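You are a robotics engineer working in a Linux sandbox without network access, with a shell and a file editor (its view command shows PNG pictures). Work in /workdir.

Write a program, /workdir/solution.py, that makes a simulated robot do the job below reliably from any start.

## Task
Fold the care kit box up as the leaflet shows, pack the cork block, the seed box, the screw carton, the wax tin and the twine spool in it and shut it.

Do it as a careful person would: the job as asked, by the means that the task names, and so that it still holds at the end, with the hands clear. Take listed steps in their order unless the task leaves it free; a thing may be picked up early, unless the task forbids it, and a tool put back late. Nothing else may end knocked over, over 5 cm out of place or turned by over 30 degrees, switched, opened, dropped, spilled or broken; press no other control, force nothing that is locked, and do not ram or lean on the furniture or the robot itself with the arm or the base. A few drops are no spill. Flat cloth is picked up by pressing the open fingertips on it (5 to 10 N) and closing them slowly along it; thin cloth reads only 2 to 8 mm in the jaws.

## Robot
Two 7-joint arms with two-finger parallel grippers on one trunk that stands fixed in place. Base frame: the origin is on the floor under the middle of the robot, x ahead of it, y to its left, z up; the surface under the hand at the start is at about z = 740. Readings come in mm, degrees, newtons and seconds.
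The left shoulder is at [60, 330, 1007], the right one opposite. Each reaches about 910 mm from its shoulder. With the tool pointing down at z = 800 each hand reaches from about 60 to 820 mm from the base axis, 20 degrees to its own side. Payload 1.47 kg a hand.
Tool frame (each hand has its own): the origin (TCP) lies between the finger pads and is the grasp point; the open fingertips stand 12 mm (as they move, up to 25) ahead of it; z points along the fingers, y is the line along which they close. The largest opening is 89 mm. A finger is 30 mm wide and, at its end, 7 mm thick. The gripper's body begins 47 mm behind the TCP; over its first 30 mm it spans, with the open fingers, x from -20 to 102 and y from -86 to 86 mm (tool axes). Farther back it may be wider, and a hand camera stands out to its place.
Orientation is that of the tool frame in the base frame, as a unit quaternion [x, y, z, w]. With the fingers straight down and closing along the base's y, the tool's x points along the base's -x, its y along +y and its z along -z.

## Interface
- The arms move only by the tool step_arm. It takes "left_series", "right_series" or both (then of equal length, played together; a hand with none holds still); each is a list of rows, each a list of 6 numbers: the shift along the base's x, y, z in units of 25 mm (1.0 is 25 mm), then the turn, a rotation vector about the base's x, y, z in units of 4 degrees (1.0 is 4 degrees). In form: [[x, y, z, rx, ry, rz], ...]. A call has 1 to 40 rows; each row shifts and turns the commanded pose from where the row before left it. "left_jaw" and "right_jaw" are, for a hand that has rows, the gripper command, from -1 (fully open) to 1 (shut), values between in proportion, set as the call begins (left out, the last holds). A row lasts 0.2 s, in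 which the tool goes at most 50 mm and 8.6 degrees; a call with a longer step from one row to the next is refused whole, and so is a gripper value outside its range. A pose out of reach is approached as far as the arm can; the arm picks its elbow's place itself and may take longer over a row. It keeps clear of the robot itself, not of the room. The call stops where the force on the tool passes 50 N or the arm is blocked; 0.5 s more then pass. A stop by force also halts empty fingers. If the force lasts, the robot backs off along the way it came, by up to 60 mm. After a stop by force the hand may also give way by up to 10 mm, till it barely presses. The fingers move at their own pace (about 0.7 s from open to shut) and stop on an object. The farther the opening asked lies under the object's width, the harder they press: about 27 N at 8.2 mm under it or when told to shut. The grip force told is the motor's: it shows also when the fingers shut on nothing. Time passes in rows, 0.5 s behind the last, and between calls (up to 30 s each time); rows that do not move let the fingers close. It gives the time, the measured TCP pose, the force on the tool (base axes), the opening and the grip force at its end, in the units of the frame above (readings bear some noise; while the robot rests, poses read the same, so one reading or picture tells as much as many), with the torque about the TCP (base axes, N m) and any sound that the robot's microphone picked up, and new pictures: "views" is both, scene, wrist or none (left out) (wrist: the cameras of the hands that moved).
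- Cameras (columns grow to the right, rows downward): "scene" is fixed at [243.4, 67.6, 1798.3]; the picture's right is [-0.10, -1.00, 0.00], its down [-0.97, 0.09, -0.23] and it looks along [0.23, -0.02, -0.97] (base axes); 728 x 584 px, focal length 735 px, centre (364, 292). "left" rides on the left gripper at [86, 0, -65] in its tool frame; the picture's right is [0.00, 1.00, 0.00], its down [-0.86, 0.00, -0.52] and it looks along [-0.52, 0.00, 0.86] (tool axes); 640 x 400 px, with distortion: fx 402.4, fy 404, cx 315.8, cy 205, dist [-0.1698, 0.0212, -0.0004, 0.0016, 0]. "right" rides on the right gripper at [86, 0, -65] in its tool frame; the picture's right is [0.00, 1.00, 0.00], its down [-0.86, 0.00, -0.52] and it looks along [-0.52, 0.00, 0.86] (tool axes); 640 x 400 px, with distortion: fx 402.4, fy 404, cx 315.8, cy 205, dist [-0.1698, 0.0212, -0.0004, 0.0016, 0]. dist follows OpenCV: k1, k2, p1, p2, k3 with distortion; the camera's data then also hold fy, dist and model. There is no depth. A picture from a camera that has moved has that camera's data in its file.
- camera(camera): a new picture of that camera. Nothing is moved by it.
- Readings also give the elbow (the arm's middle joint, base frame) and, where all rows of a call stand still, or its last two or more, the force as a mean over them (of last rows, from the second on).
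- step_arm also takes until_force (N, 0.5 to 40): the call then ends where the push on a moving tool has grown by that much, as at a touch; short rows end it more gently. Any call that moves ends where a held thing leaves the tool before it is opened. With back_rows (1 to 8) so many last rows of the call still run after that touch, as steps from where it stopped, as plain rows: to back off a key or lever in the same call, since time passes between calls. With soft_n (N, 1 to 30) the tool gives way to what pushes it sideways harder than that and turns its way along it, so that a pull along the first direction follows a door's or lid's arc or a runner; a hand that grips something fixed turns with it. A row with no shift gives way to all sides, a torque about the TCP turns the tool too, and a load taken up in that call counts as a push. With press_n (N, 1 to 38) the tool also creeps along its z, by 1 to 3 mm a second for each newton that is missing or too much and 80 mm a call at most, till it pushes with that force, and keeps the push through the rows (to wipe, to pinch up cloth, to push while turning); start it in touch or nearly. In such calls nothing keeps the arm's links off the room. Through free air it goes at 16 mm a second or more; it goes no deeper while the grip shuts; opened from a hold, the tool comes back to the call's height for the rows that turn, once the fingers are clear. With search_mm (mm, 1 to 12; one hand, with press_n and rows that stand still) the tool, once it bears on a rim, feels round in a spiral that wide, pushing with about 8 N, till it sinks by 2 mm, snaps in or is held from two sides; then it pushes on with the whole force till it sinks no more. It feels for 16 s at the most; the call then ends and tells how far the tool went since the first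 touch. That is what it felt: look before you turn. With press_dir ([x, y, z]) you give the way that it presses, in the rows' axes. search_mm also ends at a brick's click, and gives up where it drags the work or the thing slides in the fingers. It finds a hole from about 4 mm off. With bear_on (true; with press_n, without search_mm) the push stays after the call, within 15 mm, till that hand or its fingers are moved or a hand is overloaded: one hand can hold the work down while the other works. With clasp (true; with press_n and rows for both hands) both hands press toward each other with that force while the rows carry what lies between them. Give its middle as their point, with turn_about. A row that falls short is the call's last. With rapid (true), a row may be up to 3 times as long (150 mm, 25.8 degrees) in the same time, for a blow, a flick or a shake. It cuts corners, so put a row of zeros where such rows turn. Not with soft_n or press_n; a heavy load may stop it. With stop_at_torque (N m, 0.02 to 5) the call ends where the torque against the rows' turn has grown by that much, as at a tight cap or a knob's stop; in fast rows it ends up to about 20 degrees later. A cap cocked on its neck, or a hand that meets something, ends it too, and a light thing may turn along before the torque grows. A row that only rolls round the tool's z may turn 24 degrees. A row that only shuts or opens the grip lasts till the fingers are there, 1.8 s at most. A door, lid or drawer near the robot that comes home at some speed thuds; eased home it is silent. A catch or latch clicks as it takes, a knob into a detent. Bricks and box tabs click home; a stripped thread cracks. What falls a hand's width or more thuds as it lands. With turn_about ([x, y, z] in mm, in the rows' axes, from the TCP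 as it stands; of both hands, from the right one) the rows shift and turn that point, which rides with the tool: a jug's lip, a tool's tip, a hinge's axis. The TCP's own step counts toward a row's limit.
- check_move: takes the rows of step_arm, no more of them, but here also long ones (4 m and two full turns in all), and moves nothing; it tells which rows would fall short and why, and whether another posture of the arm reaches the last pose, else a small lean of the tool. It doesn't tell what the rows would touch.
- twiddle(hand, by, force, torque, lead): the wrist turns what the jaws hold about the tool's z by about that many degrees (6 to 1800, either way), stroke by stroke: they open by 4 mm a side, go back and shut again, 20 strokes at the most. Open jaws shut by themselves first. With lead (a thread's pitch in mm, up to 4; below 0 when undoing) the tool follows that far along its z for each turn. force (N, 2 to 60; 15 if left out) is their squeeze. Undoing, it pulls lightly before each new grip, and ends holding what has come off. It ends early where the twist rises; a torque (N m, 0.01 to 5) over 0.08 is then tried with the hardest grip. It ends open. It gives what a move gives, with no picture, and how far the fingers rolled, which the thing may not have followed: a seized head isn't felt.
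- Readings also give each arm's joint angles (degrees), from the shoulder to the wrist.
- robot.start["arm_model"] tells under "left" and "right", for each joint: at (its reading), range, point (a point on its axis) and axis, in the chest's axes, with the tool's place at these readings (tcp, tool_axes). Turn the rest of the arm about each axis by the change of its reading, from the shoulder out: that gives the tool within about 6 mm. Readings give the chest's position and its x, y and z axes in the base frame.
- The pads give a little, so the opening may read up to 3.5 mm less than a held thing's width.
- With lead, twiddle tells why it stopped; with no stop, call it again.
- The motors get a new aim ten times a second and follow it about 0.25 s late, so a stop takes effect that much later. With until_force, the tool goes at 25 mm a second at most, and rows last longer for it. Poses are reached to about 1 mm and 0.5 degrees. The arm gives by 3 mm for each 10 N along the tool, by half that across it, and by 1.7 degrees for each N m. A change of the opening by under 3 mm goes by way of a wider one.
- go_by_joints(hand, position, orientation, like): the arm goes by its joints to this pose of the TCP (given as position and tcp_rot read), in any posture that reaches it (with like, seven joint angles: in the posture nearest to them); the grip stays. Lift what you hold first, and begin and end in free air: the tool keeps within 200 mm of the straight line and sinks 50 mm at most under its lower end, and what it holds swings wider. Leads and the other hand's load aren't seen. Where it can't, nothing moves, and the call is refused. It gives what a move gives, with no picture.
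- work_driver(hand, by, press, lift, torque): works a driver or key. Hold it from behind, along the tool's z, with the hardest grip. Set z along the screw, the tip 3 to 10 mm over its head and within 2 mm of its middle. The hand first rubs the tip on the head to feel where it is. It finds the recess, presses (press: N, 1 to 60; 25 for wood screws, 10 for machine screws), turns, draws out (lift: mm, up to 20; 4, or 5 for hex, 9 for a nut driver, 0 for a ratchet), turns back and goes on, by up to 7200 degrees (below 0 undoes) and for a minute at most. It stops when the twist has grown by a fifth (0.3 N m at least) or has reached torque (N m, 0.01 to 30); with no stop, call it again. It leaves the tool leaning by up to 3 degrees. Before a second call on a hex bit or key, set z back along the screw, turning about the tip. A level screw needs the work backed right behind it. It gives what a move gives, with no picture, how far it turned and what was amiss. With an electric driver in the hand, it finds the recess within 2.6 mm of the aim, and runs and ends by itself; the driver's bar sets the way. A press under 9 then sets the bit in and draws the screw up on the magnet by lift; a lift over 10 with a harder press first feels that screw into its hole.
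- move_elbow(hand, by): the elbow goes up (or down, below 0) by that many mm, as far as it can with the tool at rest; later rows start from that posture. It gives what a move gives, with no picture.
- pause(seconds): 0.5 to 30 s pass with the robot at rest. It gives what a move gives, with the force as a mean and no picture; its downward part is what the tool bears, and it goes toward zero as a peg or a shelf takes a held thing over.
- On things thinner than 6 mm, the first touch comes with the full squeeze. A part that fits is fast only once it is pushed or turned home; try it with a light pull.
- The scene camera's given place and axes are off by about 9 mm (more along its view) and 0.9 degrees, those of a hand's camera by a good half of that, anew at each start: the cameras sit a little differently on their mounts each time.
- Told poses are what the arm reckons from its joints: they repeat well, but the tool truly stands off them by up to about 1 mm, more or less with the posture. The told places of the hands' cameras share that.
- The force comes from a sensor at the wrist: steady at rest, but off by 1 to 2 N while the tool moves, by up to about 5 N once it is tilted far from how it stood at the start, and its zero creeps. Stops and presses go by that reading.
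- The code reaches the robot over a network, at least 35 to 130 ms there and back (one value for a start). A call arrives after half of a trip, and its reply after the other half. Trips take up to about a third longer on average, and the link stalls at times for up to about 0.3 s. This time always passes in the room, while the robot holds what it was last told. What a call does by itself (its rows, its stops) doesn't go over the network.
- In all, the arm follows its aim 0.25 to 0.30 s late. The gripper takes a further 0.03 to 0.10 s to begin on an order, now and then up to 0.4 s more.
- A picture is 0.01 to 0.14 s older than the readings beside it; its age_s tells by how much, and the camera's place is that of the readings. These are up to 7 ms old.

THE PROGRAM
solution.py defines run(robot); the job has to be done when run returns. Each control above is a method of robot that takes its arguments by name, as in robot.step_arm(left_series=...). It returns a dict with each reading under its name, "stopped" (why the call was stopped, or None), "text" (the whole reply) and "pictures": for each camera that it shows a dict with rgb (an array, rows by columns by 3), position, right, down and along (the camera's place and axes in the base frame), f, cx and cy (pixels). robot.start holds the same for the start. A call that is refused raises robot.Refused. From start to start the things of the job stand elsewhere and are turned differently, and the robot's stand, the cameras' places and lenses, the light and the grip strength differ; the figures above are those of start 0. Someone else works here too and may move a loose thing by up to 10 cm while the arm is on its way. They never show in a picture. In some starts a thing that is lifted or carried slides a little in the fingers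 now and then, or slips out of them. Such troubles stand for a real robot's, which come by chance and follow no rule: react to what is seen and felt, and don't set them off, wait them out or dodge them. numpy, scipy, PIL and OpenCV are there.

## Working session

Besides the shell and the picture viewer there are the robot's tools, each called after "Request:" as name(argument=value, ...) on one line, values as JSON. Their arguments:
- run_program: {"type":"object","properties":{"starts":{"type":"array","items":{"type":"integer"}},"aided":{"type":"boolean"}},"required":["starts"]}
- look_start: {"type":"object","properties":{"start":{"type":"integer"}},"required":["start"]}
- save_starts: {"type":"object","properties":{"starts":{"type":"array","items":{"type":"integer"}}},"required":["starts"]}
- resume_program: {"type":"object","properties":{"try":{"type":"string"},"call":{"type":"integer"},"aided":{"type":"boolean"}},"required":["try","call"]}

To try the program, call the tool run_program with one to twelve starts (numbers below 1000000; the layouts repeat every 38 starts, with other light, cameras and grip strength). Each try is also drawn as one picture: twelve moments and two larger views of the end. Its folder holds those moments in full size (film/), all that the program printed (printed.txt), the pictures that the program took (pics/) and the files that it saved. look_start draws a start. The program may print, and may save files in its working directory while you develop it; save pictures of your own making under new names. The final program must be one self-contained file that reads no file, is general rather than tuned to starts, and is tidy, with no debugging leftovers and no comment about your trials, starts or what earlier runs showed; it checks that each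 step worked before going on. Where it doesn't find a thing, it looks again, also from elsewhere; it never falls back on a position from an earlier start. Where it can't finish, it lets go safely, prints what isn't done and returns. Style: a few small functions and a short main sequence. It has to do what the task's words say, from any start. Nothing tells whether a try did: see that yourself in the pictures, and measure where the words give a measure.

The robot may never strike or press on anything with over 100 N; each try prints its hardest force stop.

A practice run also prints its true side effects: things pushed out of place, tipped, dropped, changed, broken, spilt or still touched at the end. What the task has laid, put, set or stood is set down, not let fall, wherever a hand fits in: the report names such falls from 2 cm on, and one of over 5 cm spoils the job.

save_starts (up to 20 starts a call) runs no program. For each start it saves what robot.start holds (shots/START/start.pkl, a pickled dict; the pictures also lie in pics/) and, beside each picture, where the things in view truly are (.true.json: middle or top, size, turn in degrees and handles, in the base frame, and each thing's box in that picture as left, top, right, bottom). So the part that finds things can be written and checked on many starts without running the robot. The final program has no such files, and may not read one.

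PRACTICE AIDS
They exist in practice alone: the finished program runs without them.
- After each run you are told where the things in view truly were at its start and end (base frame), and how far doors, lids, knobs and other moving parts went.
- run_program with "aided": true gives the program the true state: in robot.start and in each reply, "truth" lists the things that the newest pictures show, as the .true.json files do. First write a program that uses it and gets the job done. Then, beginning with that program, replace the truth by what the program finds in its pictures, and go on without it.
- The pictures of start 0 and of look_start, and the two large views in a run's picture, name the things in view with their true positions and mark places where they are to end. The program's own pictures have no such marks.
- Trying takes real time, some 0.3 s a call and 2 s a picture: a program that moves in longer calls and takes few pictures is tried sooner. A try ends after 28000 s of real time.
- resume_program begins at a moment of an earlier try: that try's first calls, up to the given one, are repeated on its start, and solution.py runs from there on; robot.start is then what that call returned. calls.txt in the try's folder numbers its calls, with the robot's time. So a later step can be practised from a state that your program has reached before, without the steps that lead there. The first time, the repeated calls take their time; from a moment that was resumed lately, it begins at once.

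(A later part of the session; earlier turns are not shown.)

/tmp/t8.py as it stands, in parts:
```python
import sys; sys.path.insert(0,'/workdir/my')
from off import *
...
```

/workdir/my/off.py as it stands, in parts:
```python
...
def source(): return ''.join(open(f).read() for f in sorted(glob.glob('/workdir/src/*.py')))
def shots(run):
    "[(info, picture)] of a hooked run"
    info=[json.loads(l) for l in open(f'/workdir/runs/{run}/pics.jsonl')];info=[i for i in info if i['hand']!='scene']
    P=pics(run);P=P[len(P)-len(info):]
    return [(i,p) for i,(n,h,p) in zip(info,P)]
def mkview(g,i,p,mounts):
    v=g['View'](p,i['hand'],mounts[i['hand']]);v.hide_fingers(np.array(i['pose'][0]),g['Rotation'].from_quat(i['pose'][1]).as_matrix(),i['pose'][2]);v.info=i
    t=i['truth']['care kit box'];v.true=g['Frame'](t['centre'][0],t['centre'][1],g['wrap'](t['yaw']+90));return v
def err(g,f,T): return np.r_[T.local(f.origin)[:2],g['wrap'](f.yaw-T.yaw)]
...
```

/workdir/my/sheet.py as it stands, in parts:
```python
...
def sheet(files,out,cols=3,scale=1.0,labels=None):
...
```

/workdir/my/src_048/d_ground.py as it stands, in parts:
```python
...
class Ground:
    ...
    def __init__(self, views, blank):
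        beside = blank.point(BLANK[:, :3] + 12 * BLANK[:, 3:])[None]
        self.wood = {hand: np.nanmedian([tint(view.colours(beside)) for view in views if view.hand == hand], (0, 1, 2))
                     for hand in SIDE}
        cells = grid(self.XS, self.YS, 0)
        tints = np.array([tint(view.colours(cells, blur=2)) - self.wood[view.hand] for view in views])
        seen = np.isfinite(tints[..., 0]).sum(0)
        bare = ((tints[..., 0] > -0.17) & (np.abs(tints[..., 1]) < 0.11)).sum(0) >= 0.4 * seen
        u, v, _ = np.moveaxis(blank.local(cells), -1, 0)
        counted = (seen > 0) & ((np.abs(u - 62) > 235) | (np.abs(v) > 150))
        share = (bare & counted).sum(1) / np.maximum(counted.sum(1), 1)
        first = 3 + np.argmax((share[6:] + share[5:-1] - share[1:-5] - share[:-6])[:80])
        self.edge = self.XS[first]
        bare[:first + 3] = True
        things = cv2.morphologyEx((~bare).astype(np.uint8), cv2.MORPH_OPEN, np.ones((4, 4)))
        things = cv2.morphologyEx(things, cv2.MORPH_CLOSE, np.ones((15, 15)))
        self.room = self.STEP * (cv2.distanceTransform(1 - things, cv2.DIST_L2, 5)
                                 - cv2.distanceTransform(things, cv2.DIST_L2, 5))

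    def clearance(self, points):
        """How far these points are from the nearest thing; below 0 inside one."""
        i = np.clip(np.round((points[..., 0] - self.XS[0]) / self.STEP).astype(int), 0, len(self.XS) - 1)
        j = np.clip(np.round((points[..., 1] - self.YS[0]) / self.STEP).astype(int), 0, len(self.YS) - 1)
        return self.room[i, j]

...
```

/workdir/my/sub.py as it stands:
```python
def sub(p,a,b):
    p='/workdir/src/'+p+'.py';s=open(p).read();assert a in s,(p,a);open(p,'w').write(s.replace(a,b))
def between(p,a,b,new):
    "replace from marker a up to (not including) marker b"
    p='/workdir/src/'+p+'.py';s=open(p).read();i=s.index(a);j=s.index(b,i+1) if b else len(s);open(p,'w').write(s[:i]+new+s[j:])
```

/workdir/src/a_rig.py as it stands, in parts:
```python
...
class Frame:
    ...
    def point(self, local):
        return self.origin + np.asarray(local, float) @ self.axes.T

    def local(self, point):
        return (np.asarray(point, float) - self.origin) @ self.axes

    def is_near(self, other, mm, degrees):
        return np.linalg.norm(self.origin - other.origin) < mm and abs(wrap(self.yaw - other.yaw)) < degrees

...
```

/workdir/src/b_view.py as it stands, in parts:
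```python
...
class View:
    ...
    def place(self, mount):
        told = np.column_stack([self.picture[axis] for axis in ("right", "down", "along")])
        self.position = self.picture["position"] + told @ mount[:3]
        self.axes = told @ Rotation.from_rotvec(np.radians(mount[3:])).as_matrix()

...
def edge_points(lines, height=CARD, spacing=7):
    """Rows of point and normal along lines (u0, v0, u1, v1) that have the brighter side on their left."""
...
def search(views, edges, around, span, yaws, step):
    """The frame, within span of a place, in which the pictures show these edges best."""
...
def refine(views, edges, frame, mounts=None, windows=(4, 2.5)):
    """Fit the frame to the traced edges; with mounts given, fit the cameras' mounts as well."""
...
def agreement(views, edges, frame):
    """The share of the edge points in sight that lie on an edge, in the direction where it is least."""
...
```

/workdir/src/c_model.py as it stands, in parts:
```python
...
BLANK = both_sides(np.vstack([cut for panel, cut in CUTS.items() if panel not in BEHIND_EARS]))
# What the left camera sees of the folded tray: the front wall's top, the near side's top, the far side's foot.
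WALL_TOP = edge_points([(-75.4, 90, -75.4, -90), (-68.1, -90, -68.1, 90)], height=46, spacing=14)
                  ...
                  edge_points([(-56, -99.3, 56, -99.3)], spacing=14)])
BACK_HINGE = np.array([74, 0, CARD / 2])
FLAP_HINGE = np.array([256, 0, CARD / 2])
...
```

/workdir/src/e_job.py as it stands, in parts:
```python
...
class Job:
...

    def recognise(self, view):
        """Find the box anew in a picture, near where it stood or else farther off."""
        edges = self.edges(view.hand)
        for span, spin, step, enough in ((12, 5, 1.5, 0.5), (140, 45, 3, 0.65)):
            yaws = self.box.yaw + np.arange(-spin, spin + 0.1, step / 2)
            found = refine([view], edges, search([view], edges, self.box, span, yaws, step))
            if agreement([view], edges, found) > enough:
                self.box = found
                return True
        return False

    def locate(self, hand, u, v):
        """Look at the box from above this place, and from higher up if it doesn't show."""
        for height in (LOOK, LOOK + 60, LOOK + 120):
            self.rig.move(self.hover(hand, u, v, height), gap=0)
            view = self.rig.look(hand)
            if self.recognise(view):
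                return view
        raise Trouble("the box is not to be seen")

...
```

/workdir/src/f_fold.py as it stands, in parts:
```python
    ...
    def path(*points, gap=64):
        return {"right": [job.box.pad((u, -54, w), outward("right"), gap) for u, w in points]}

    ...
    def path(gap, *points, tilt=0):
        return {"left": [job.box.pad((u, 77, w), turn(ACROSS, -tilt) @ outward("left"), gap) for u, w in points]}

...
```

```bash
cd /workdir && python3 - <<'E'
import sys; sys.path.insert(0,'/workdir/my')
from sub import *
between('c_model','# What the left camera sees','BACK_HINGE =','''# What the left camera sees of the folded tray: the front wall's top, and the near side's top and foot.
WALL_TOP = edge_points([(-75.4, 90, -75.4, -90), (-68.1, -90, -68.1, 90)], height=46, spacing=14)
TRAY = np.vstack([WALL_TOP, edge_points([(62, 103, -60, 103)], height=44.8),
                  edge_points([(62, 101.5, -60, 101.5)], height=0, spacing=12)])
''')
between('e_job','    def recognise(self, view):','    def locate(','''    def recognise(self, view):
        """Find the box anew in a picture: near where it stood and, unless it is right there, farther off too."""
        edges, best, found = self.edges(view.hand), 0.5, None
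        for span, spin, step, doubt in ((12, 5, 1.5, 0), (140, 45, 3, 0.12)):
            yaws = self.box.yaw + np.arange(-spin, spin + 0.1, step / 2)
            frame = refine([view], edges, search([view], edges, self.box, span, yaws, step))
            quality = agreement([view], edges, frame) - doubt
            if quality > best:
                best, found = quality, frame
            if found and (best > 0.88 or found.is_near(self.box, 4, 1.5)):
                break
        self.box = found or self.box
        return bool(found)

''')
between('d_ground','        things = cv2.morphologyEx((~bare)','        self.room =','''        cores = cv2.morphologyEx((~bare).astype(np.uint8), cv2.MORPH_OPEN, np.ones((5, 5)))
        things = cv2.morphologyEx(cv2.dilate(cores, np.ones((7, 7))) & ~bare, cv2.MORPH_CLOSE, np.ones((15, 15)))
''')
E
python3 /tmp/t8.py 052_start0 052_start1 052_start3 052_start5
cat > /tmp/t9.py <<'E'
# offline survey + room maps
import sys; sys.path.insert(0,'/workdir/my')
from off import *; from sheet import sheet
import cv2
from multiprocessing import Pool
g={}; exec(source(),g)
def one(run):
    S=[(i,p) for i,p in shots(run) if 'survey' in i['where']][:9]
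    mounts={h:np.zeros(6) for h in g['SIDE']}
    V=[mkview(g,i,p,mounts) for i,p in S]; T=V[-1].true
    b=g['search'](V,g['BLANK'][::2],g['Frame'](540,-100),320,range(-180,180,3),4)
    b=g['refine'](V,g['BLANK'],b,mounts,windows=(10,7,4,2.5,2))
    ag=[round(g['agreement']([v for v in V if v.hand==h],g['BLANK'],b),2) for h in g['SIDE']]
    G=g['Ground'](V,b)
    room=G.room; im=cv2.cvtColor(np.clip(room*4+128,0,255).astype(np.uint8),cv2.COLOR_GRAY2BGR); im[room<0]=(0,0,200)
    im=cv2.resize(im,None,fx=2,fy=2,interpolation=0)
    def dots(P,c):
        for p in P: cv2.circle(im,(int((p[1]+720)/2+1),int((p[0]-200)/2+1)),1,c,-1)
    t=V[-1].info['truth']['goods board']; F=g['Frame'](*t['centre'][:2],t['yaw']); C=F.point(g['SQUARE']*[95,140,0]); dots(C,(0,255,0))
    out=[]
    for x,R,c in ((max(460,G.edge+50),'TRAY_ROOM',(255,0,0)),(max(400,G.edge-10),'LID_ROOM',(0,160,0)),(max(470,G.edge+78),'PACKING_ROOM',(0,160,200))):
        f=G.place(x,g[R]); dots(f.point(g[R]),c); P=np.abs(F.local(f.point(g[R]))[:,:2])-[95,140]
        out.append('%d,%d c%.0f b%.0f'%(f.x,f.y,G.clearance(f.point(g[R])).min(),np.linalg.norm(np.maximum(P,0),axis=1).min()+min(0,P.max(1).min())))
    print(run,err(g,b,T),ag,'edge',G.edge,'corner room',G.clearance(C),out)
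    return np.ascontiguousarray(im[::-1,::-1])
with Pool(2) as P: sheet(P.map(one,sys.argv[1:]),'/tmp/s.png',2,1.0,sys.argv[1:])
E
python3 /tmp/t9.py 052_start0 052_start1 052_start3 052_start5 049_start2 048_start12 048_start7 048_start4
```

```text
179 true agree pct [0.54, 0.57, 0.59, 0.67, 0.98] err [1.09, 1.89, 3.2] false [0.34, 0.59, 0.65, 0.68]
start0 53 k2 l a0.57 e0.5 false0.34 [ 1.3 -6.9  2. ]; start0 61 k2 l a0.58 e0.6 false0.34 [ 1.5 -7.4  2.2]; start0 71 k2 l a0.57 e1.1 false0.34 [ 0.5 -7.   2. ]; start0 77 k2 l a0.57 e0.7 false0.34 [ 1.1 -7.5  2.2]; start0 90 k2 l a0.54 e1.5 false0.34 [ 0.6 -7.7  2.3]; start0 98 k3 l a0.56 e0.0 false0.31 [ 1.5 -6.4  1.9]; start0 106 k3 l a0.56 e0.9 false0.34 [ 0.7 -6.8  2. ]; start0 108 k3 l a0.59 e1.1 false0.41 [ 0.6 -8.1  2. ]; start0 120 k3 l a0.58 e2.2 false0.41 [ 2.4 -9.5  2.1]; start0 130 k4 r a0.89 e2.5 false0.13 [-1.9 40.3  1.4]; start0 171 k6 l a0.57 e0.3 false0.20 [-42.5   0.8  -0.3]; start1 201 k9 l a0.90 e0.2 false0.60 [-20.4   0.1  -0.2]; start1 214 k10 r a1.00 e0.4 false0.68 [-54.8  -1.    0.9]; start1 234 k10 r a1.00 e0.7 false0.65 [ -0.5 -22.   -0.3]; start1 243 k11 r a1.00 e0.9 false0.59 [ -0.9 -21.3  -0.2]; start1 246 k11 r a1.00 e0.8 false0.59 [ -1.1 -21.3  -0.4]; start1 266 k12 r a1.00 e0.7 false0.59 [ -0.7 -21.9  -0.5]; start1 280 k12 r a1.00 e0.5 false0.59 [ -0.5 -21.   -0.6]; start1 299 k13 r a0.96 e0.9 false0.59 [ -0.5 -21.7  -0.6]; start1 316 k14 r a0.85 e1.0 false0.59 [ -0.6 -21.   -0.7]; start1 333 k15 r a0.93 e0.9 false0.59 [ -0.5 -21.5  -1. ]; start1 350 k16 l a1.00 e0.9 false0.63 [ 0.5 17.6 -0.4]; start3 216 k9 l a0.90 e2.9 false0.43 [ 0.6 19.7  0.4]; start3 220 k9 l a0.95 e3.2 false0.45 [ 0.5 19.6  0.3]; start3 233 k10 r a1.00 e1.0 false0.62 [  0.7 -22.3   1. ]; start3 254 k10 r a1.00 e1.0 false0.65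 [  0.1 -20.3   1. ]; start3 263 k11 r a1.00 e0.1 false0.59 [  0.  -20.1  -0.2]; start3 266 k11 r a1.00 e0.2 false0.59 [  0.3 -19.6  -0.1]; start3 285 k12 r a1.00 e0.4 false0.59 [  0.3 -19.5  -0.3]; start3 302 k13 r a1.00 e0.6 false0.59 [  0.6 -19.   -0.3]; start3 319 k14 r a0.93 e0.1 false0.59 [  0.  -19.5  -0.4]; start3 337 k15 r a1.00 e0.4 false0.67 [31.4 -0.3  1.4]; start3 361 k15 r a1.00 e0.2 false0.67 [31.3  0.1  1.6]; start3 387 k15 r a1.00 e0.2 false0.65 [31.2  0.   1.7]; start5 238 k10 r a0.96 e1.1 false0.59 [ -1.1 -21.4   0.1]; start5 258 k10 r a1.00 e0.7 false0.59 [ -0.2 -20.4   0.7]; start5 267 k11 r a1.00 e1.0 false0.59 [ -1.  -20.    0.2]; start5 270 k11 r a1.00 e0.7 false0.59 [ -0.7 -19.9   0.1]; start5 289 k12 r a1.00 e0.7 false0.59 [ -0.7 -20.5  -0.1]; start5 306 k13 r a0.93 e0.7 false0.59 [ -0.4 -20.8   0. ]; start5 323 k14 r a0.93 e1.0 false0.59 [ -0.5 -21.4   0.3]; start5 340 k15 r a0.96 e1.1 false0.59 [ -0.5 -21.2   0.1]; start5 358 k16 l a0.96 e1.3 false0.63 [-0.4 16.3  0.2]; 
052_start0 [-0.2 -0.   0.4] [np.float64(0.8), np.float64(1.0)] edge 368.0 corner room [ 12.  -32.    5.6   8.8] ['460,-140 c13 b6', '400,-180 c16 b3', '470,-164 c16 b2']
052_start3 [-0.5 -0.7  0.9] [np.float64(0.89), np.float64(1.0)] edge 368.0 corner room [11.2  8.   4.   8.8] ['460,-208 c12 b0', '400,-204 c12 b-1', '470,-196 c16 b5']
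048_start12 [-0.5 -0.6 -0.5] [np.float64(0.94), np.float64(1.0)] edge 320.0 corner room [-12.    8.8  11.2   8. ] ['460,-232 c12 b5', '400,-228 c12 b4', '470,-212 c12 b4']
048_start4 [-1.6 -0.7  0.4] [np.float64(0.96), np.float64(0.92)] edge 364.0 corner room [12.  -8.   4.  11.2] ['460,-140 c16 b92', '400,-140 c52 b97', '470,-140 c48 b110']
052_start1 [-1.4 -0.4 -0.4] [np.float64(1.0), np.float64(1.0)] edge 364.0 corner room [-4.   4.  14.4 32.8] ['460,-140 c11 b20', '400,-140 c14 b50', '470,-140 c20 b61']
052_start5 [-0.8 -1.6  0.1] [np.float64(0.97), np.float64(1.0)] edge 316.0 corner room [-4.  -8.8 12.8 40. ] ['460,-200 c12 b36', '400,-200 c12 b92', '470,-144 c12 b45']
049_start2 [ 0.5  1.1 -0.6] [np.float64(0.97), np.float64(0.98)] edge 364.0 corner room [ 5.6  8.8 16.8 36. ] ['460,-140 c62 b75', '400,-140 c56 b41', '470,-140 c60 b57']
048_start7 [0.2 0.3 0.6] [np.float64(0.89), np.float64(0.97)] edge 320.0 corner room [ 8.8 12.  -4.   4. ] ['460,-192 c11 b21', '400,-192 c11 b18', '470,-212 c16 b44']
```

View /tmp/s.png

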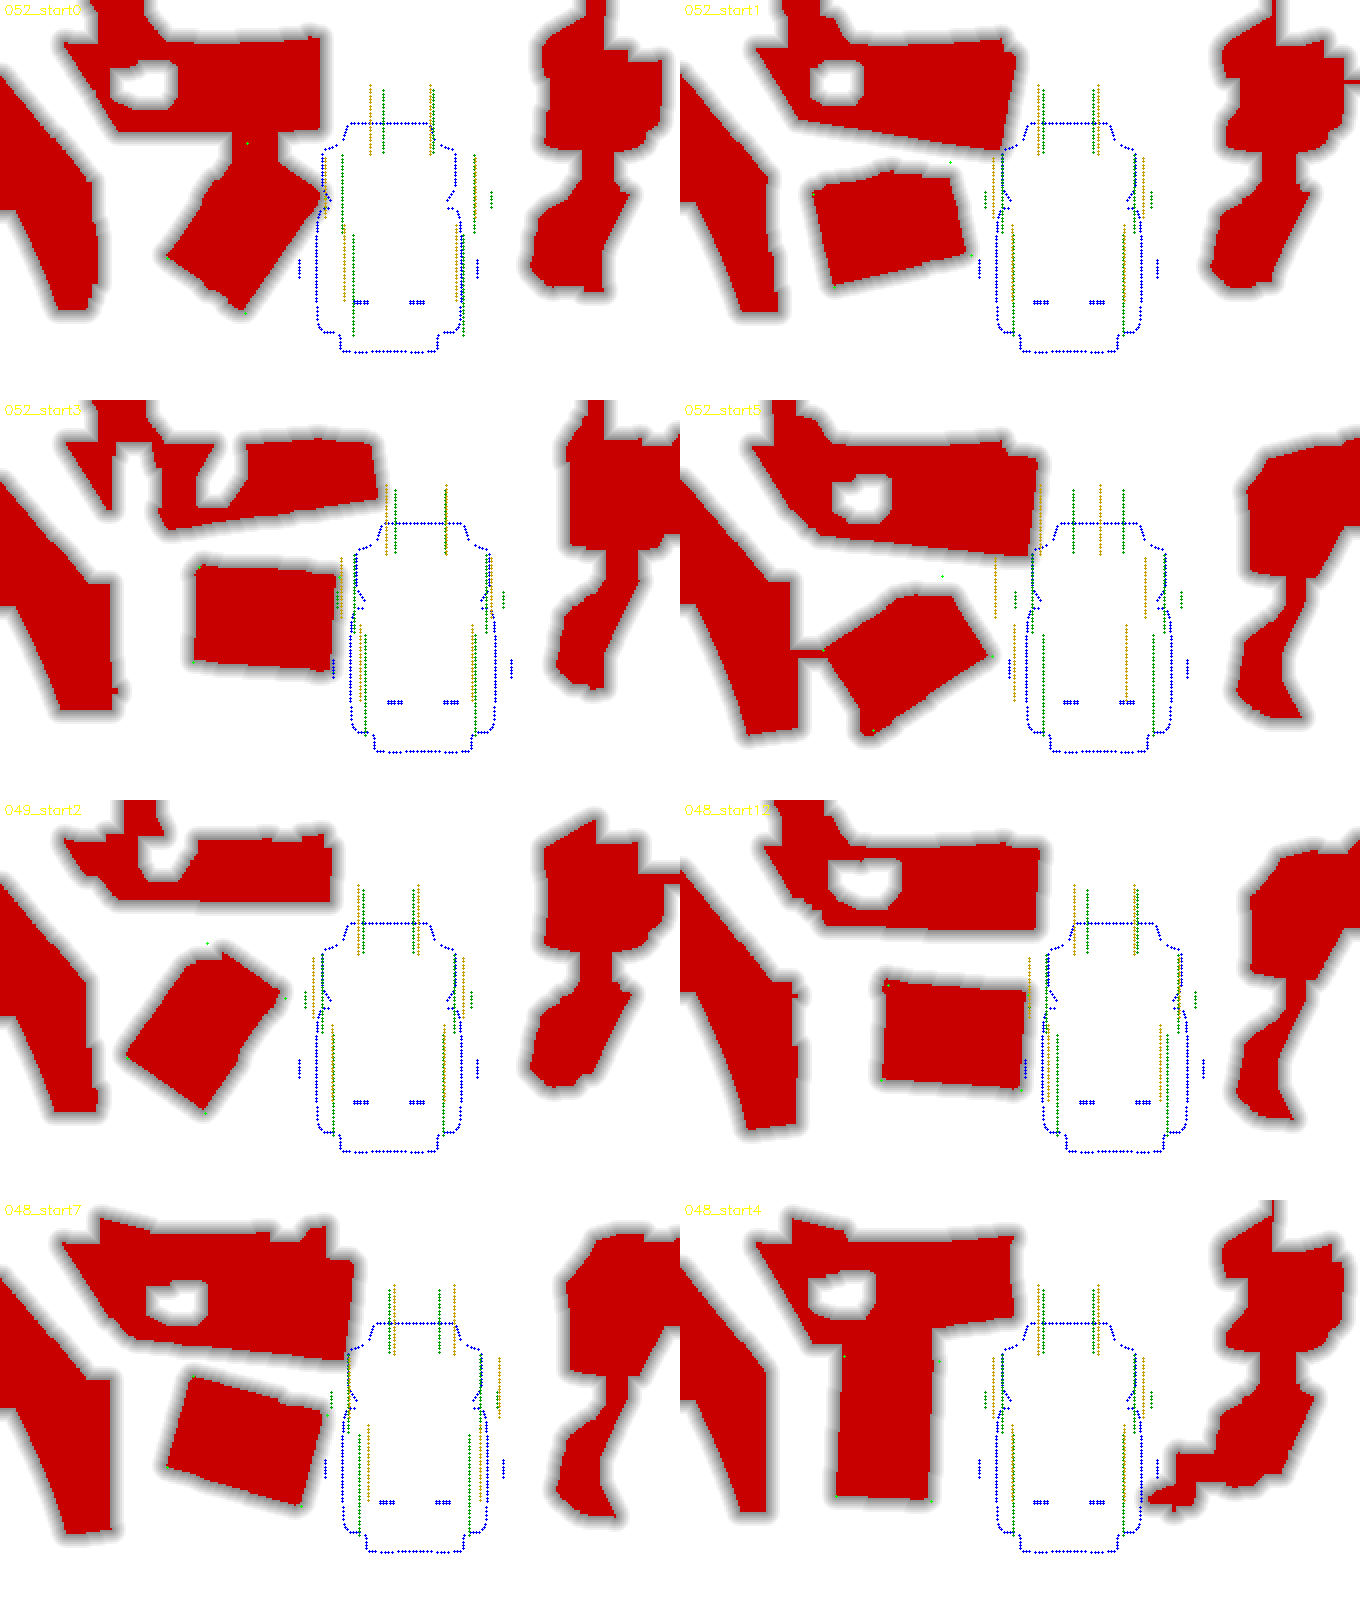

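```bash
cd /workdir && awk '/==== step 6/,/==== step 7/' runs/052_start5/log.txt | cut -c1-170 | head -36; echo; awk '/==== step 8/,/==== step 9/' runs/052_start3/log.txt | cut -c1-150 | head -42
```

```text
==== step 6 locking the front wall after call 109 t 202.8 03:07:42
110 t204 ease_off<pin<raise_front_wall L [44.9 74.3  2.8] F[0.7 0.2 3.2] g0.0
111 t206 pin<raise_front_wall<lock_front_wall L [47.6 72.7 64.8] F[ 0.7 -0.2  0.4] g0.0 R [  58.9 -129.7  145.8] F[-0.3  0.2  0.2] g0.0
112 t208 locate<confirm<pin R [  60.4 -130.   145.7] F[-0.1  0.2 -0.1] g0.0
113 look<locate<confirm PIC right box 467.0 -185.0 -3.0 lbe=86 ls=80 lfe=81 rbe=83 rs=81 fw=6 iw=4
   recognise True err [-1.1 -1.5  0.4] agree 0.96 was off [-0.8 -1.1  0.4]
114 t210 pin<raise_front_wall<lock_front_wall L [48.1 71.1  9.2] F[ 0.5 -0.2  0.5] g0.0
115 t212 press<bear_on<bear_on L [46.1 73.3  2. ] F[ 1.8  2.4 36.6] g0.0
116 t213 locate<confirm<pin R [  60.6 -129.3  146.8] F[-0.4  0.1  0.1] g0.0
117 look<locate<confirm PIC right box 467.0 -185.0 -3.0 lbe=86 ls=80 lfe=81 rbe=83 fw=6 rs=81 wt=66
   recognise True err [-0.8 -1.7  0.5] agree 1.00 was off [-1.1 -1.5  0.4]
118 t216 raise_front_wall<lock_front_wall R [-102.2  -54.1    0.4] F[ 0.   0.  -0.1] g88.9
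119 t217 raise_front_wall<lock_front_wall R [-92.2 -54.1  -1.4] F[-1.1 -0.4  1.3] g63.8
120 t221 press<raise_front_wall<lock_front_wall R [-67.7 -56.2  26. ] F[-8.1 -3.2  2.4] g65.7
121 t222 raise_front_wall<lock_front_wall R [-42.3 -51.9  23.2] F[-4.3  0.   2.5] g64.2
122 t225 raise_front_wall<lock_front_wall R [-42.1 -53.3  10.8] F[-7.9 -4.4 32.8] g69.5
123 t227 press<bear_on<bear_on R [-41.1 -53.4  11.6] F[-6.1 -4.5 23.7] g68.0
TROUBLE Trouble("the right hand doesn't hold the box down") bear_on<bear_on<raise_front_wall<lock_front_wall
124 t228 ease_off<let_go<let_go L [45.  73.5  2.7] F[0.7 0.5 2.1] g0.0
125 t231 let_go<let_go L [ 47.4  72.7 144.2] F[0.3 0.2 0.7] g0.0
126 t232 ease_off<let_go<let_go R [-36.4 -51.8  19.2] F[-0.4  0.2  0.2] g63.5
127 t234 let_go<let_go R [-40.7 -52.7   1.4] F[-0.4  1.1  2. ] g63.5
128 t236 grip<let_go<let_go R [-40.8 -52.7   1. ] F[-0.1  0.5  0.8] g75.6
129 t238 let_go<let_go R [-40.2 -53.7 146.1] F[ 0.1  0.4 -0.1] g75.6
130 t240 pin<raise_front_wall<lock_front_wall L [47.8 72.4 66.4] F[0.5 0.  0.4] g0.0 R [  59.7 -129.7  145.4] F[-0.8  0.2 -0.4] g0.0
131 t241 locate<confirm<pin R [  60.1 -129.9  146.3] F[ 0.  -0.1 -0.3] g0.0
132 look<locate<confirm PIC right box 502.0 -187.0 -2.0 ls=79 lbe=86 lfe=81 iw=4 fw=39 wt=67 rs=80 rbe=83 rfe=83
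   recognise True err [-1.6 -1.2  0.3] agree 0.92 was off [-35.8  -0.9  -0.5]
TROUBLE Trouble('the box has been moved') confirm<pin<raise_front_wall<lock_front_wall
133 t243 let_go<let_go L [ 14.8  73.  145.8] F[0.3 0.  0.5] g0.0
134 t244 let_go<let_go R [  24.  -130.3  146.4] F[-0.4  0.1  0. ] g0.0
135 t246 slide_blank<place_blank L [198.1 113.6   6. ] F[-0.9  0.8  2.7] g0.0 R [ 197.9 -114.1    5.1] F[-0.1  0.3 -0.1] g0.0
136 t249 slide_blank<place_blank L [162.  111.    3.3] F[ 6.7  1.4 13.1] g0.0 R [ 170.3 -116.4    2.3] F[ 4.9  0.  14.9] g0.0
137 t250 rise<slide_blank<place_blank L [197.8 113.5  52.1] F[0.3 0.4 0.8] g0.0 R [ 198.  -113.1   52.6] F[-0.2 -0.1 -0.2] g0.0
138 t252 locate<place_blank R [  39.8 -130.5  145.7] F[-0.2  0.2  0.2] g0.0
139 look<locate<place_blank PIC right box 470.0 -195.0 0.0 lbe=86 rs=80 rbe=83 rfe=83 ls=79 iw=4

==== step 8 folding the flap after call 168 t 300.2 03:10:08
169 t302 ease_off<pin<fold_flap L [177.7  48.5   2.9] F[ 0.3 -0.3  0.8] g0.0
170 t304 pin<fold_flap L [180.5  48.3  66.7] F[0.1 0.1 0.2] g0.0 R [ 148.5 -134.7  145.9] F[ 0.   0.2 -0.2] g0.0
171 t305 locate<confirm<pin R [ 149.9 -134.5  146.9] F[0.  0.2 0.1] g0.0
172 look<locate<confirm PIC right box 401.0 -203.0 0.0 lbe=83 rlw=89 rbe=84 ls=89 rs=89
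   recognise True err [ 0.  -1.3  0.5] agree 1.00 was off [ 0.5 -1.   0.4]
173 t307 pin<fold_flap L [179.8  47.6   8.8] F[0.1 0.1 0.1] g0.0
174 t309 press<bear_on<bear_on L [179.9  49.1   2.3] F[-10.3   5.8  37.5] g0.0
175 t311 locate<confirm<pin R [ 150.4 -134.4  145.6] F[0.  0.2 0. ] g0.0
176 look<locate<confirm PIC right box 401.0 -203.0 0.0 lbe=83 rlw=88 rbe=84 ls=89 rs=89
   recognise True err [ 0.2 -1.1  0.4] agree 1.00 was off [ 0.  -1.3  0.5]
177 t314 look_from_behind<fold_flap R [290.2 -45.1 145.7] F[-0.3  0.2  0. ] g0.0
178 look<look_from_behind<fold_flap PIC right box 401.0 -203.0 0.0 lbe=83 rlw=88 rbe=84 ls=89 rs=89
   shows True 16/16
179 t316 pry_up<fold_panel<fold_flap R [310.5 -44.6   4.9] F[0.1 0.3 0.5] g0.0
180 t317 pry_up<fold_panel<fold_flap R [309.6 -45.5   0.2] F[-0.8  0.6  2. ] g0.0
181 t321 press<pry_up<fold_panel R [267.3 -45.4  23.9] F[-0.2  0.1  0.2] g0.0
182 t323 fold_panel<fold_flap R [253.3 -45.   31.6] F[-0.1  0.2  0. ] g0.0
183 t325 fold_panel<fold_flap R [309.5 -45.6   4. ] F[0.3 0.3 0.3] g0.0
184 t328 fold_panel<fold_flap R [267.8 -44.3  25.8] F[ 0.   0.3 -0.2] g0.0
185 t330 fold_panel<fold_flap R [291.5 -45.1  66.2] F[-0.1  0.1  0. ] g0.0
186 t333 locate<fold_flap R [ 150.1 -134.8  145.2] F[0.  0.6 0. ] g0.0
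187 look<locate<fold_flap PIC right box 398.0 -199.0 -2.0 lf=1 lbe=83 rlw=88 rbe=84 ls=89 rs=89
   recognise True err [ 0.8 -1.1  0.5] agree 0.96 was off [ 3.4 -5.   2.4]
188 t337 look_from_behind<fold_flap R [290.5 -45.2 146.7] F[0.2 0.4 0. ] g0.0
189 look<look_from_behind<fold_flap PIC right box 399.0 -199.0 -2.0 lf=1 lbe=83 rlw=88 rbe=84 ls=89 rs=89
   angle 7
TROUBLE Trouble("the flap doesn't stay up") fold_flap
190 t339 ease_off<let_go<let_go L [180.4  51.    3. ] F[-0.1  0.1  1.7] g0.0
191 t341 let_go<let_go L [179.7  49.2 145.7] F[ 0.1  0.1 -0.2] g0.0
192 t342 let_go<let_go R [291.  -45.8 146. ] F[-0.2  0.2 -0.1] g0.0
193 t346 pin<fold_flap L [180.4  47.4  66.3] F[0.2 0.2 0.3] g0.0 R [ 150.2 -134.2  146.7] F[0.2 0.4 0. ] g0.0
194 t347 locate<confirm<pin R [ 149.8 -135.2  145.7] F[-0.   0.5  0.1] g0.0
195 look<locate<confirm PIC right box 398.0 -199.0 -2.0 lbe=83 lf=1 rlw=88 rbe=84 ls=89 rs=89
   recognise True err [ 0.6 -0.5  0.7] agree 1.00 was off [ 0.8 -1.1  0.5]
196 t348 pin<fold_flap L [179.8  47.9   8.9] F[0.2 0.1 0.3] g0.0
197 t351 press<bear_on<bear_on L [179.7  48.8   2.3] F[-11.2   4.9  37.7] g0.0
198 t352 locate<confirm<pin R [ 151.7 -135.2  146.2] F[ 0.2  0.3 -0.2] g0.0
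199 look<locate<confirm PIC right box 399.0 -199.0 -2.0 lbe=83 lf=1 rlw=88 rbe=84 ls=89 rs=89
   recognise True err [ 0.3 -0.7  0.7] agree 1.00 was off [-0.4 -0.5  0.7]
200 t356 look_from_behind<fold_flap R [288.8 -45.7 146.3] F[0.3 0.2 0.6] g0.0
201 look<look_from_behind<fold_flap PIC right box 399.0 -199.0 -2.0 llw=1 lbe=83 lf=1 rlw=88 rbe=84 ls=89 rs=89
```

```bash
cd /workdir && for r in 049_start2 052_start0 052_start1 052_start3 052_start5 048_start4 048_start7 048_start12; do echo $r; grep -E "raise_front_wall|bear_on<bear_on R|PIC" runs/$r/log.txt | grep -B3 -A3 "press<raise_front_wall" | sed 's/raise_front_wall<lock_front_wall//; s/look<locate<confirm PIC right//' | cut -c1-130; done; grep -h -A1 -B1 "press<pry_up" runs/052*/log.txt runs/049_start2/log.txt | grep "press<pry" | grep -E "\[(2[5-9][0-9]|3)" | cut -c1-130
```

```text
049_start2
125  box 459.0 -124.0 -2.0 lbe=83 ls=81 lfe=84 rbe=84 rs=80 fw=3 wt=67
126 t233  R [-101.5  -53.1    1.4] F[ 0.2 -0.3 -0.3] g88.8
127 t235  R [-92.4 -54.8  -1.2] F[-1.5 -0.6  2.5] g64.0
128 t239 press< R [-69.1 -57.   26. ] F[-7.2 -2.8  1.6] g64.4
129 t240  R [-42.3 -52.2  21.9] F[-3.6 -0.8  2. ] g64.8
130 t242  R [-43.6 -53.2   0.5] F[-2.2 -0.5  7.4] g66.0
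131 t243 press<bear_on<raise_front_wall R [-41.7 -53.   -3.8] F[-1.6 -2.5 22.3] g66.8
--
163  box 479.0 -127.0 2.0 lbe=83 ls=83 lfe=84 iw=42 fw=52 rbe=84 rs=84
164 t294  R [-101.1  -54.1    0.9] F[ 0.2 -0.  -0.4] g88.8
165 t295  R [-92.3 -54.2  -1.2] F[-0.5 -0.1  1.8] g63.6
166 t299 press< R [-37.8 -57.   23.7] F[-6.3 -3.6 -2.8] g64.8
167 t301  R [-41.4 -51.   24.5] F[-3.5  0.3  2. ] g64.4
168 t303  R [-44.7 -54.7  -1.4] F[-2.3 -1.5  2.9] g64.4
169 t305 press<bear_on<raise_front_wall R [-41.9 -54.6  -3.7] F[-1.1 -1.3 23.2] g66.0
052_start0
162  box 473.0 -148.0 2.0 lbe=84 ls=82 lfe=83 rbe=84 rs=80 fw=5 wt=68
163 t257  R [-102.1  -54.1    1.1] F[-0.2  0.6  0.2] g88.8
164 t259  R [-92.3 -54.2  -1.1] F[-1.8 -0.8  2.8] g64.0
165 t262 press< R [-68.7 -56.9  25.4] F[-7.7 -2.3  1.6] g65.7
166 t264  R [-41.8 -51.8  22.4] F[-4.3 -0.1  2.2] g64.8
167 t266  R [-43.4 -53.8   1.2] F[-3.8 -0.3  8.1] g65.9
168 t268 press<bear_on<bear_on R [-41.4 -53.5  -4.4] F[-1.2 -1.6 21.2] g68.0
052_start1
122  box 477.0 -149.0 3.0 lbe=84 ls=82 lfe=82 rbe=84 fw=3 rs=78 wt=67
123 t237  R [-101.6  -54.3    1.4] F[-0.1  0.   0. ] g88.7
124 t238  R [-93.1 -54.3  -1.3] F[-0.8  0.2  1.1] g63.9
125 t242 press< R [-68.6 -56.2  26.1] F[-8.8 -3.7  2.9] g66.0
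126 t244  R [-41.5 -52.   22. ] F[-4.2 -0.6  2.7] g64.9
127 t246  R [-44.1 -54.4   0.5] F[-3.2 -1.6  7.1] g65.6
128 t248 press<bear_on<bear_on R [-41.3 -53.9  -4.6] F[-1.7 -2.1 23.1] g66.6
052_start3
117  box 478.0 -214.0 1.0 lbe=83 ls=81 lfe=80 rbe=84 fw=2 rs=80
118 t212  R [-101.   -53.9    0.9] F[0.1 0.1 0.2] g88.9
119 t214  R [-93.  -53.6  -0.9] F[-1.6 -0.5  2.5] g64.0
120 t218 press< R [-68.5 -55.2  26.1] F[-7.1 -3.6  1.3] g65.1
121 t219  R [-42.4 -52.4  21.4] F[-4.5 -0.7  1.9] g65.1
122 t221  R [-43.5 -54.3   1.3] F[-3.2  0.1  8.1] g66.5
123 t223 press<bear_on<bear_on R [-41.4 -54.1  -4.1] F[-0.5 -1.3 19.9] g66.8
052_start5
117  box 467.0 -185.0 -3.0 lbe=86 ls=80 lfe=81 rbe=83 fw=6 rs=81 wt=66
118 t216  R [-102.2  -54.1    0.4] F[ 0.   0.  -0.1] g88.9
119 t217  R [-92.2 -54.1  -1.4] F[-1.1 -0.4  1.3] g63.8
120 t221 press< R [-67.7 -56.2  26. ] F[-8.1 -3.2  2.4] g65.7
121 t222  R [-42.3 -51.9  23.2] F[-4.3  0.   2.5] g64.2
122 t225  R [-42.1 -53.3  10.8] F[-7.9 -4.4 32.8] g69.5
123 t227 press<bear_on<bear_on R [-41.1 -53.4  11.6] F[-6.1 -4.5 23.7] g68.0
--
146  box 470.0 -195.0 0.0 lbe=86 ls=79 lfe=81 rbe=83 fw=39 rs=80 iw=4
147 t263  R [-101.4  -54.     2.3] F[-0.4  1.5  1.8] g88.9
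148 t265  R [-92.7 -55.1  -1.5] F[-0.8 -0.8  3.5] g63.8
149 t268 press< R [-39.6 -56.4  24.6] F[-5.1 -1.1 -3. ] g64.2
150 t270  R [-43.6 -52.5  23.4] F[-3.3 -0.1  2.2] g65.0
151 t272  R [-43.1 -53.4   2. ] F[-3.5 -0.3 12.2] g66.9
152 t275 press<bear_on<bear_on R [-41.4 -53.2  -5.3] F[-1.9 -0.7 22.6] g68.8
048_start4
93 look<locate<raise_front_wall PIC right box 471.0 -108.0 2.0 lbe=84 ls=80 lfe=82 rbe=85 fw=5 rs=80
94 t194 raise_front_wall<fold_front_wall R [-101.6  -54.6    1.6] F[ 0.8 -0.2  0.5] g88.7
95 t195 raise_front_wall<fold_front_wall R [-92.9 -53.7  -1.3] F[-1.2 -0.6  2.8] g64.1
96 t199 press<raise_front_wall<fold_front_wall R [-66.4 -56.1  25.6] F[-7.4 -3.4  2.2] g65.5
97 t201 raise_front_wall<fold_front_wall R [-42.5 -52.4  22. ] F[-2.7 -0.9  2.7] g64.7
98 t202 raise_front_wall<fold_front_wall R [-43.7 -53.6   1.7] F[-3.2 -1.1 10.5] g66.7
99 t204 press<bear_on<raise_front_wall R [-40.6 -53.1  -4.9] F[-1.6 -1.5 19.6] g66.7
048_start7
98 look<locate<raise_front_wall PIC right box 471.0 -189.0 -1.0 lbe=83 ls=80 lfe=81 rbe=83 fw=3 rs=80
99 t202 raise_front_wall<fold_front_wall R [-101.1  -54.3    1.7] F[-0.1 -0.3  0.3] g88.4
100 t204 raise_front_wall<fold_front_wall R [-92.8 -54.2  -1.3] F[-0.9 -1.4  1.9] g63.6
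101 t208 press<raise_front_wall<fold_front_wall R [-68.9 -55.9  24.9] F[-8.3 -4.3  2.6] g65.6
102 t209 raise_front_wall<fold_front_wall R [-41.6 -52.9  21.9] F[-4.  -0.5  2.1] g64.4
103 t211 raise_front_wall<fold_front_wall R [-43.7 -53.5   0.7] F[-3.3 -0.8  6.1] g65.6
104 t212 press<bear_on<raise_front_wall R [-41.2 -53.1  -4.5] F[-1.8 -1.5 20.4] g67.2
048_start12
93 look<locate<raise_front_wall PIC right box 464.0 -233.0 -1.0 lbe=82 ls=80 lfe=82 rbe=83 rs=81 fw=2
94 t182 raise_front_wall<fold_front_wall R [-101.7  -53.9    0.9] F[-0.1 -0.1  0.1] g88.8
95 t184 raise_front_wall<fold_front_wall R [-92.9 -54.5  -1.2] F[-0.2 -0.7  1.3] g64.0
96 t188 press<raise_front_wall<fold_front_wall R [-69.7 -55.4  25.9] F[-7.9 -3.5  2.7] g65.7
97 t189 raise_front_wall<fold_front_wall R [-41.8 -52.6  21.3] F[-4.  -0.7  1.9] g64.7
98 t190 raise_front_wall<fold_front_wall R [-43.6 -54.7   0.4] F[-3.4 -1.9  7.4] g66.0
99 t193 press<bear_on<raise_front_wall R [-41.4 -54.1  -4.2] F[-1.8 -2.3 21.9] g67.3
228 t365 press<pry_up<fold_panel R [282.9 -45.5  23.3] F[0.  0.5 0.1] g0.0
185 t346 press<pry_up<fold_panel R [290.5 -47.6  28.3] F[ 7.9 -2.6  2.7] g0.0
181 t321 press<pry_up<fold_panel R [267.3 -45.4  23.9] F[-0.2  0.1  0.2] g0.0
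204 t362 press<pry_up<fold_panel R [288.7 -49.   27.2] F[ 8.6 -2.8  2.7] g0.0
209 t369 press<pry_up<fold_panel R [291.1 -48.   27.1] F[ 8.4 -1.9  2.5] g0.0
229 t404 press<pry_up<fold_panel R [282.1 -44.9  23.3] F[-0.  -0.2  0.2] g0.0
```

```bash
cd /workdir && awk '/==== step 12/,/==== step 13/' runs/052_start1/log.txt | cut -c1-210 | head -28; grep -l -i "left the tool" runs/04[789]*/log.txt runs/05*/log.txt; grep -h "carry" runs/04[789]*/log.txt runs/05*/log.txt | grep '!!' | cut -c1-260
```

```text
==== step 12 packing the seed box after call 263 t 510.3 03:14:59
264 t511 pack L [-18.4 190.2 146.5] F[ 0.1  0.1 -1. ] g40.8
265 t514 locate<confirm<pack R [  19.5 -130.9  146.6] F[-0.4 -0.   0. ] g0.0
266 look<locate<confirm PIC right box 469.0 -140.0 0.0 rs=89 rlw=87 rbe=84 ls=89 lfe=90 wt=85 llw=88 lbe=84 l=8
   recognise True err [-0.5 -0.6 -0.3] agree 0.94 was off [-0.8 -0.1 -0.3]
267 t516 pack R [  20.8 -278.5  146.1] F[-0.4 -0.   0. ] g0.0
268 t519 aim<pick<pack L [  8.9 433.  145.1] F[-0.1  0.1 -0.8] g88.7
269 t520 aim<pick<pack L [  9.4 432.6 100.6] F[ 0.1  0.1 -0.7] g88.7
270 look<aim<pick PIC left box 469.0 -140.0 0.0 rs=89 rlw=87 rbe=84 wt=85 l=8 iw=94 bw=39
   spot seed box True q0.99 err [-0.5  0.5  0. ] floor 12.0 true [480.0, 292.0, 762.0] 0
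271 t522 pick<pack L [  9.9 432.5  57.6] F[-0.1 -0.3 -1.1] g54.1
272 t524 pick<pack L [  8.5 433.7  14.3] F[-0.3  0.2 -1. ] g54.1
273 t526 grip<pick<pack L [  8.6 433.8  14.8] F[-0.2  0.2 -0.9] g35.4
274 t527 carry<pick<pack L [  9.3 433.3  57.6] F[-0.2  0.1 -0.9] g35.4
275 t530 carry<put<pack L [-17.7 213.7  58.3] F[-1.5 -1.8 -0.7] g0.0 !! stopped in row 10 (left hand): the held thing left the tool; the commanded pose is now the measured one
TROUBLE Trouble('the seed box has left the hand') carry<put<pack
276 t532 let_go<let_go L [-16.7 217.2 145.8] F[-0.2 -0.  -1.2] g0.0
277 t533 let_go<let_go R [  20.3 -279.6  146. ] F[-0.5 -0.1  0.1] g0.0
278 t534 pack L [-20.2 190.8 145.2] F[-0.   0.1 -1.3] g0.0
279 t537 locate<confirm<pack R [  20.3 -131.1  146.4] F[-0.3 -0.   0.1] g0.0
280 look<locate<confirm PIC right box 469.0 -140.0 0.0 rlw=87 rs=89 rbe=84 ls=89 lfe=90 wt=85 llw=88 lbe=84 l=8
   recognise True err [-0.3 -0.7 -0.3] agree 0.94 was off [-0.5 -0.6 -0.3]
281 t540 pack R [  20.2 -279.4  145.8] F[-0.3  0.2  0.3] g0.0
282 t542 look_for<aim<pick L [-40.5 290.6 229.5] F[-0.   0.2 -1.2] g88.7
283 look<look_for<aim PIC left box 469.0 -140.0 0.0 rs=89 rlw=87 rbe=84 ls=89 llw=88 lfe=90 wt=85
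   spot seed box True q0.98 err [-0.5  0.   0. ] floor 12.0 true [468.0, 183.0, 762.0] 0
284 t544 aim<pick<pack L [ -2.2 323.4 147.2] F[-0.2 -0.4 -1.2] g88.7
285 t545 aim<pick<pack L [ -3.4 323.7  99.9] F[-0.1  0.2 -0.8] g88.7
runs/047_start12/log.txt
runs/047_start16/log.txt
runs/047_start4/log.txt
runs/047_start7/log.txt
runs/048_start12/log.txt
runs/048_start3/log.txt
runs/048_start4/log.txt
runs/048_start7/log.txt
runs/049_start1/log.txt
runs/049_start2/log.txt
runs/049_start3/log.txt
runs/052_start0/log.txt
runs/052_start1/log.txt
runs/052_start3/log.txt
runs/052_start5/log.txt
283 t547 carry<put<pack L [-22.6  26.8  57.9] F[-0.4 -0.1 -1.3] g35.4 !! left hand out of reach, approached as far as the arm can: row 7 (row 7: joint 1 at its end (1 is at the shoulder); short by 10.0 mm and 0.0 degrees)
275 t530 carry<put<pack L [-17.7 213.7  58.3] F[-1.5 -1.8 -0.7] g0.0 !! stopped in row 10 (left hand): the held thing left the tool; the commanded pose is now the measured one
```

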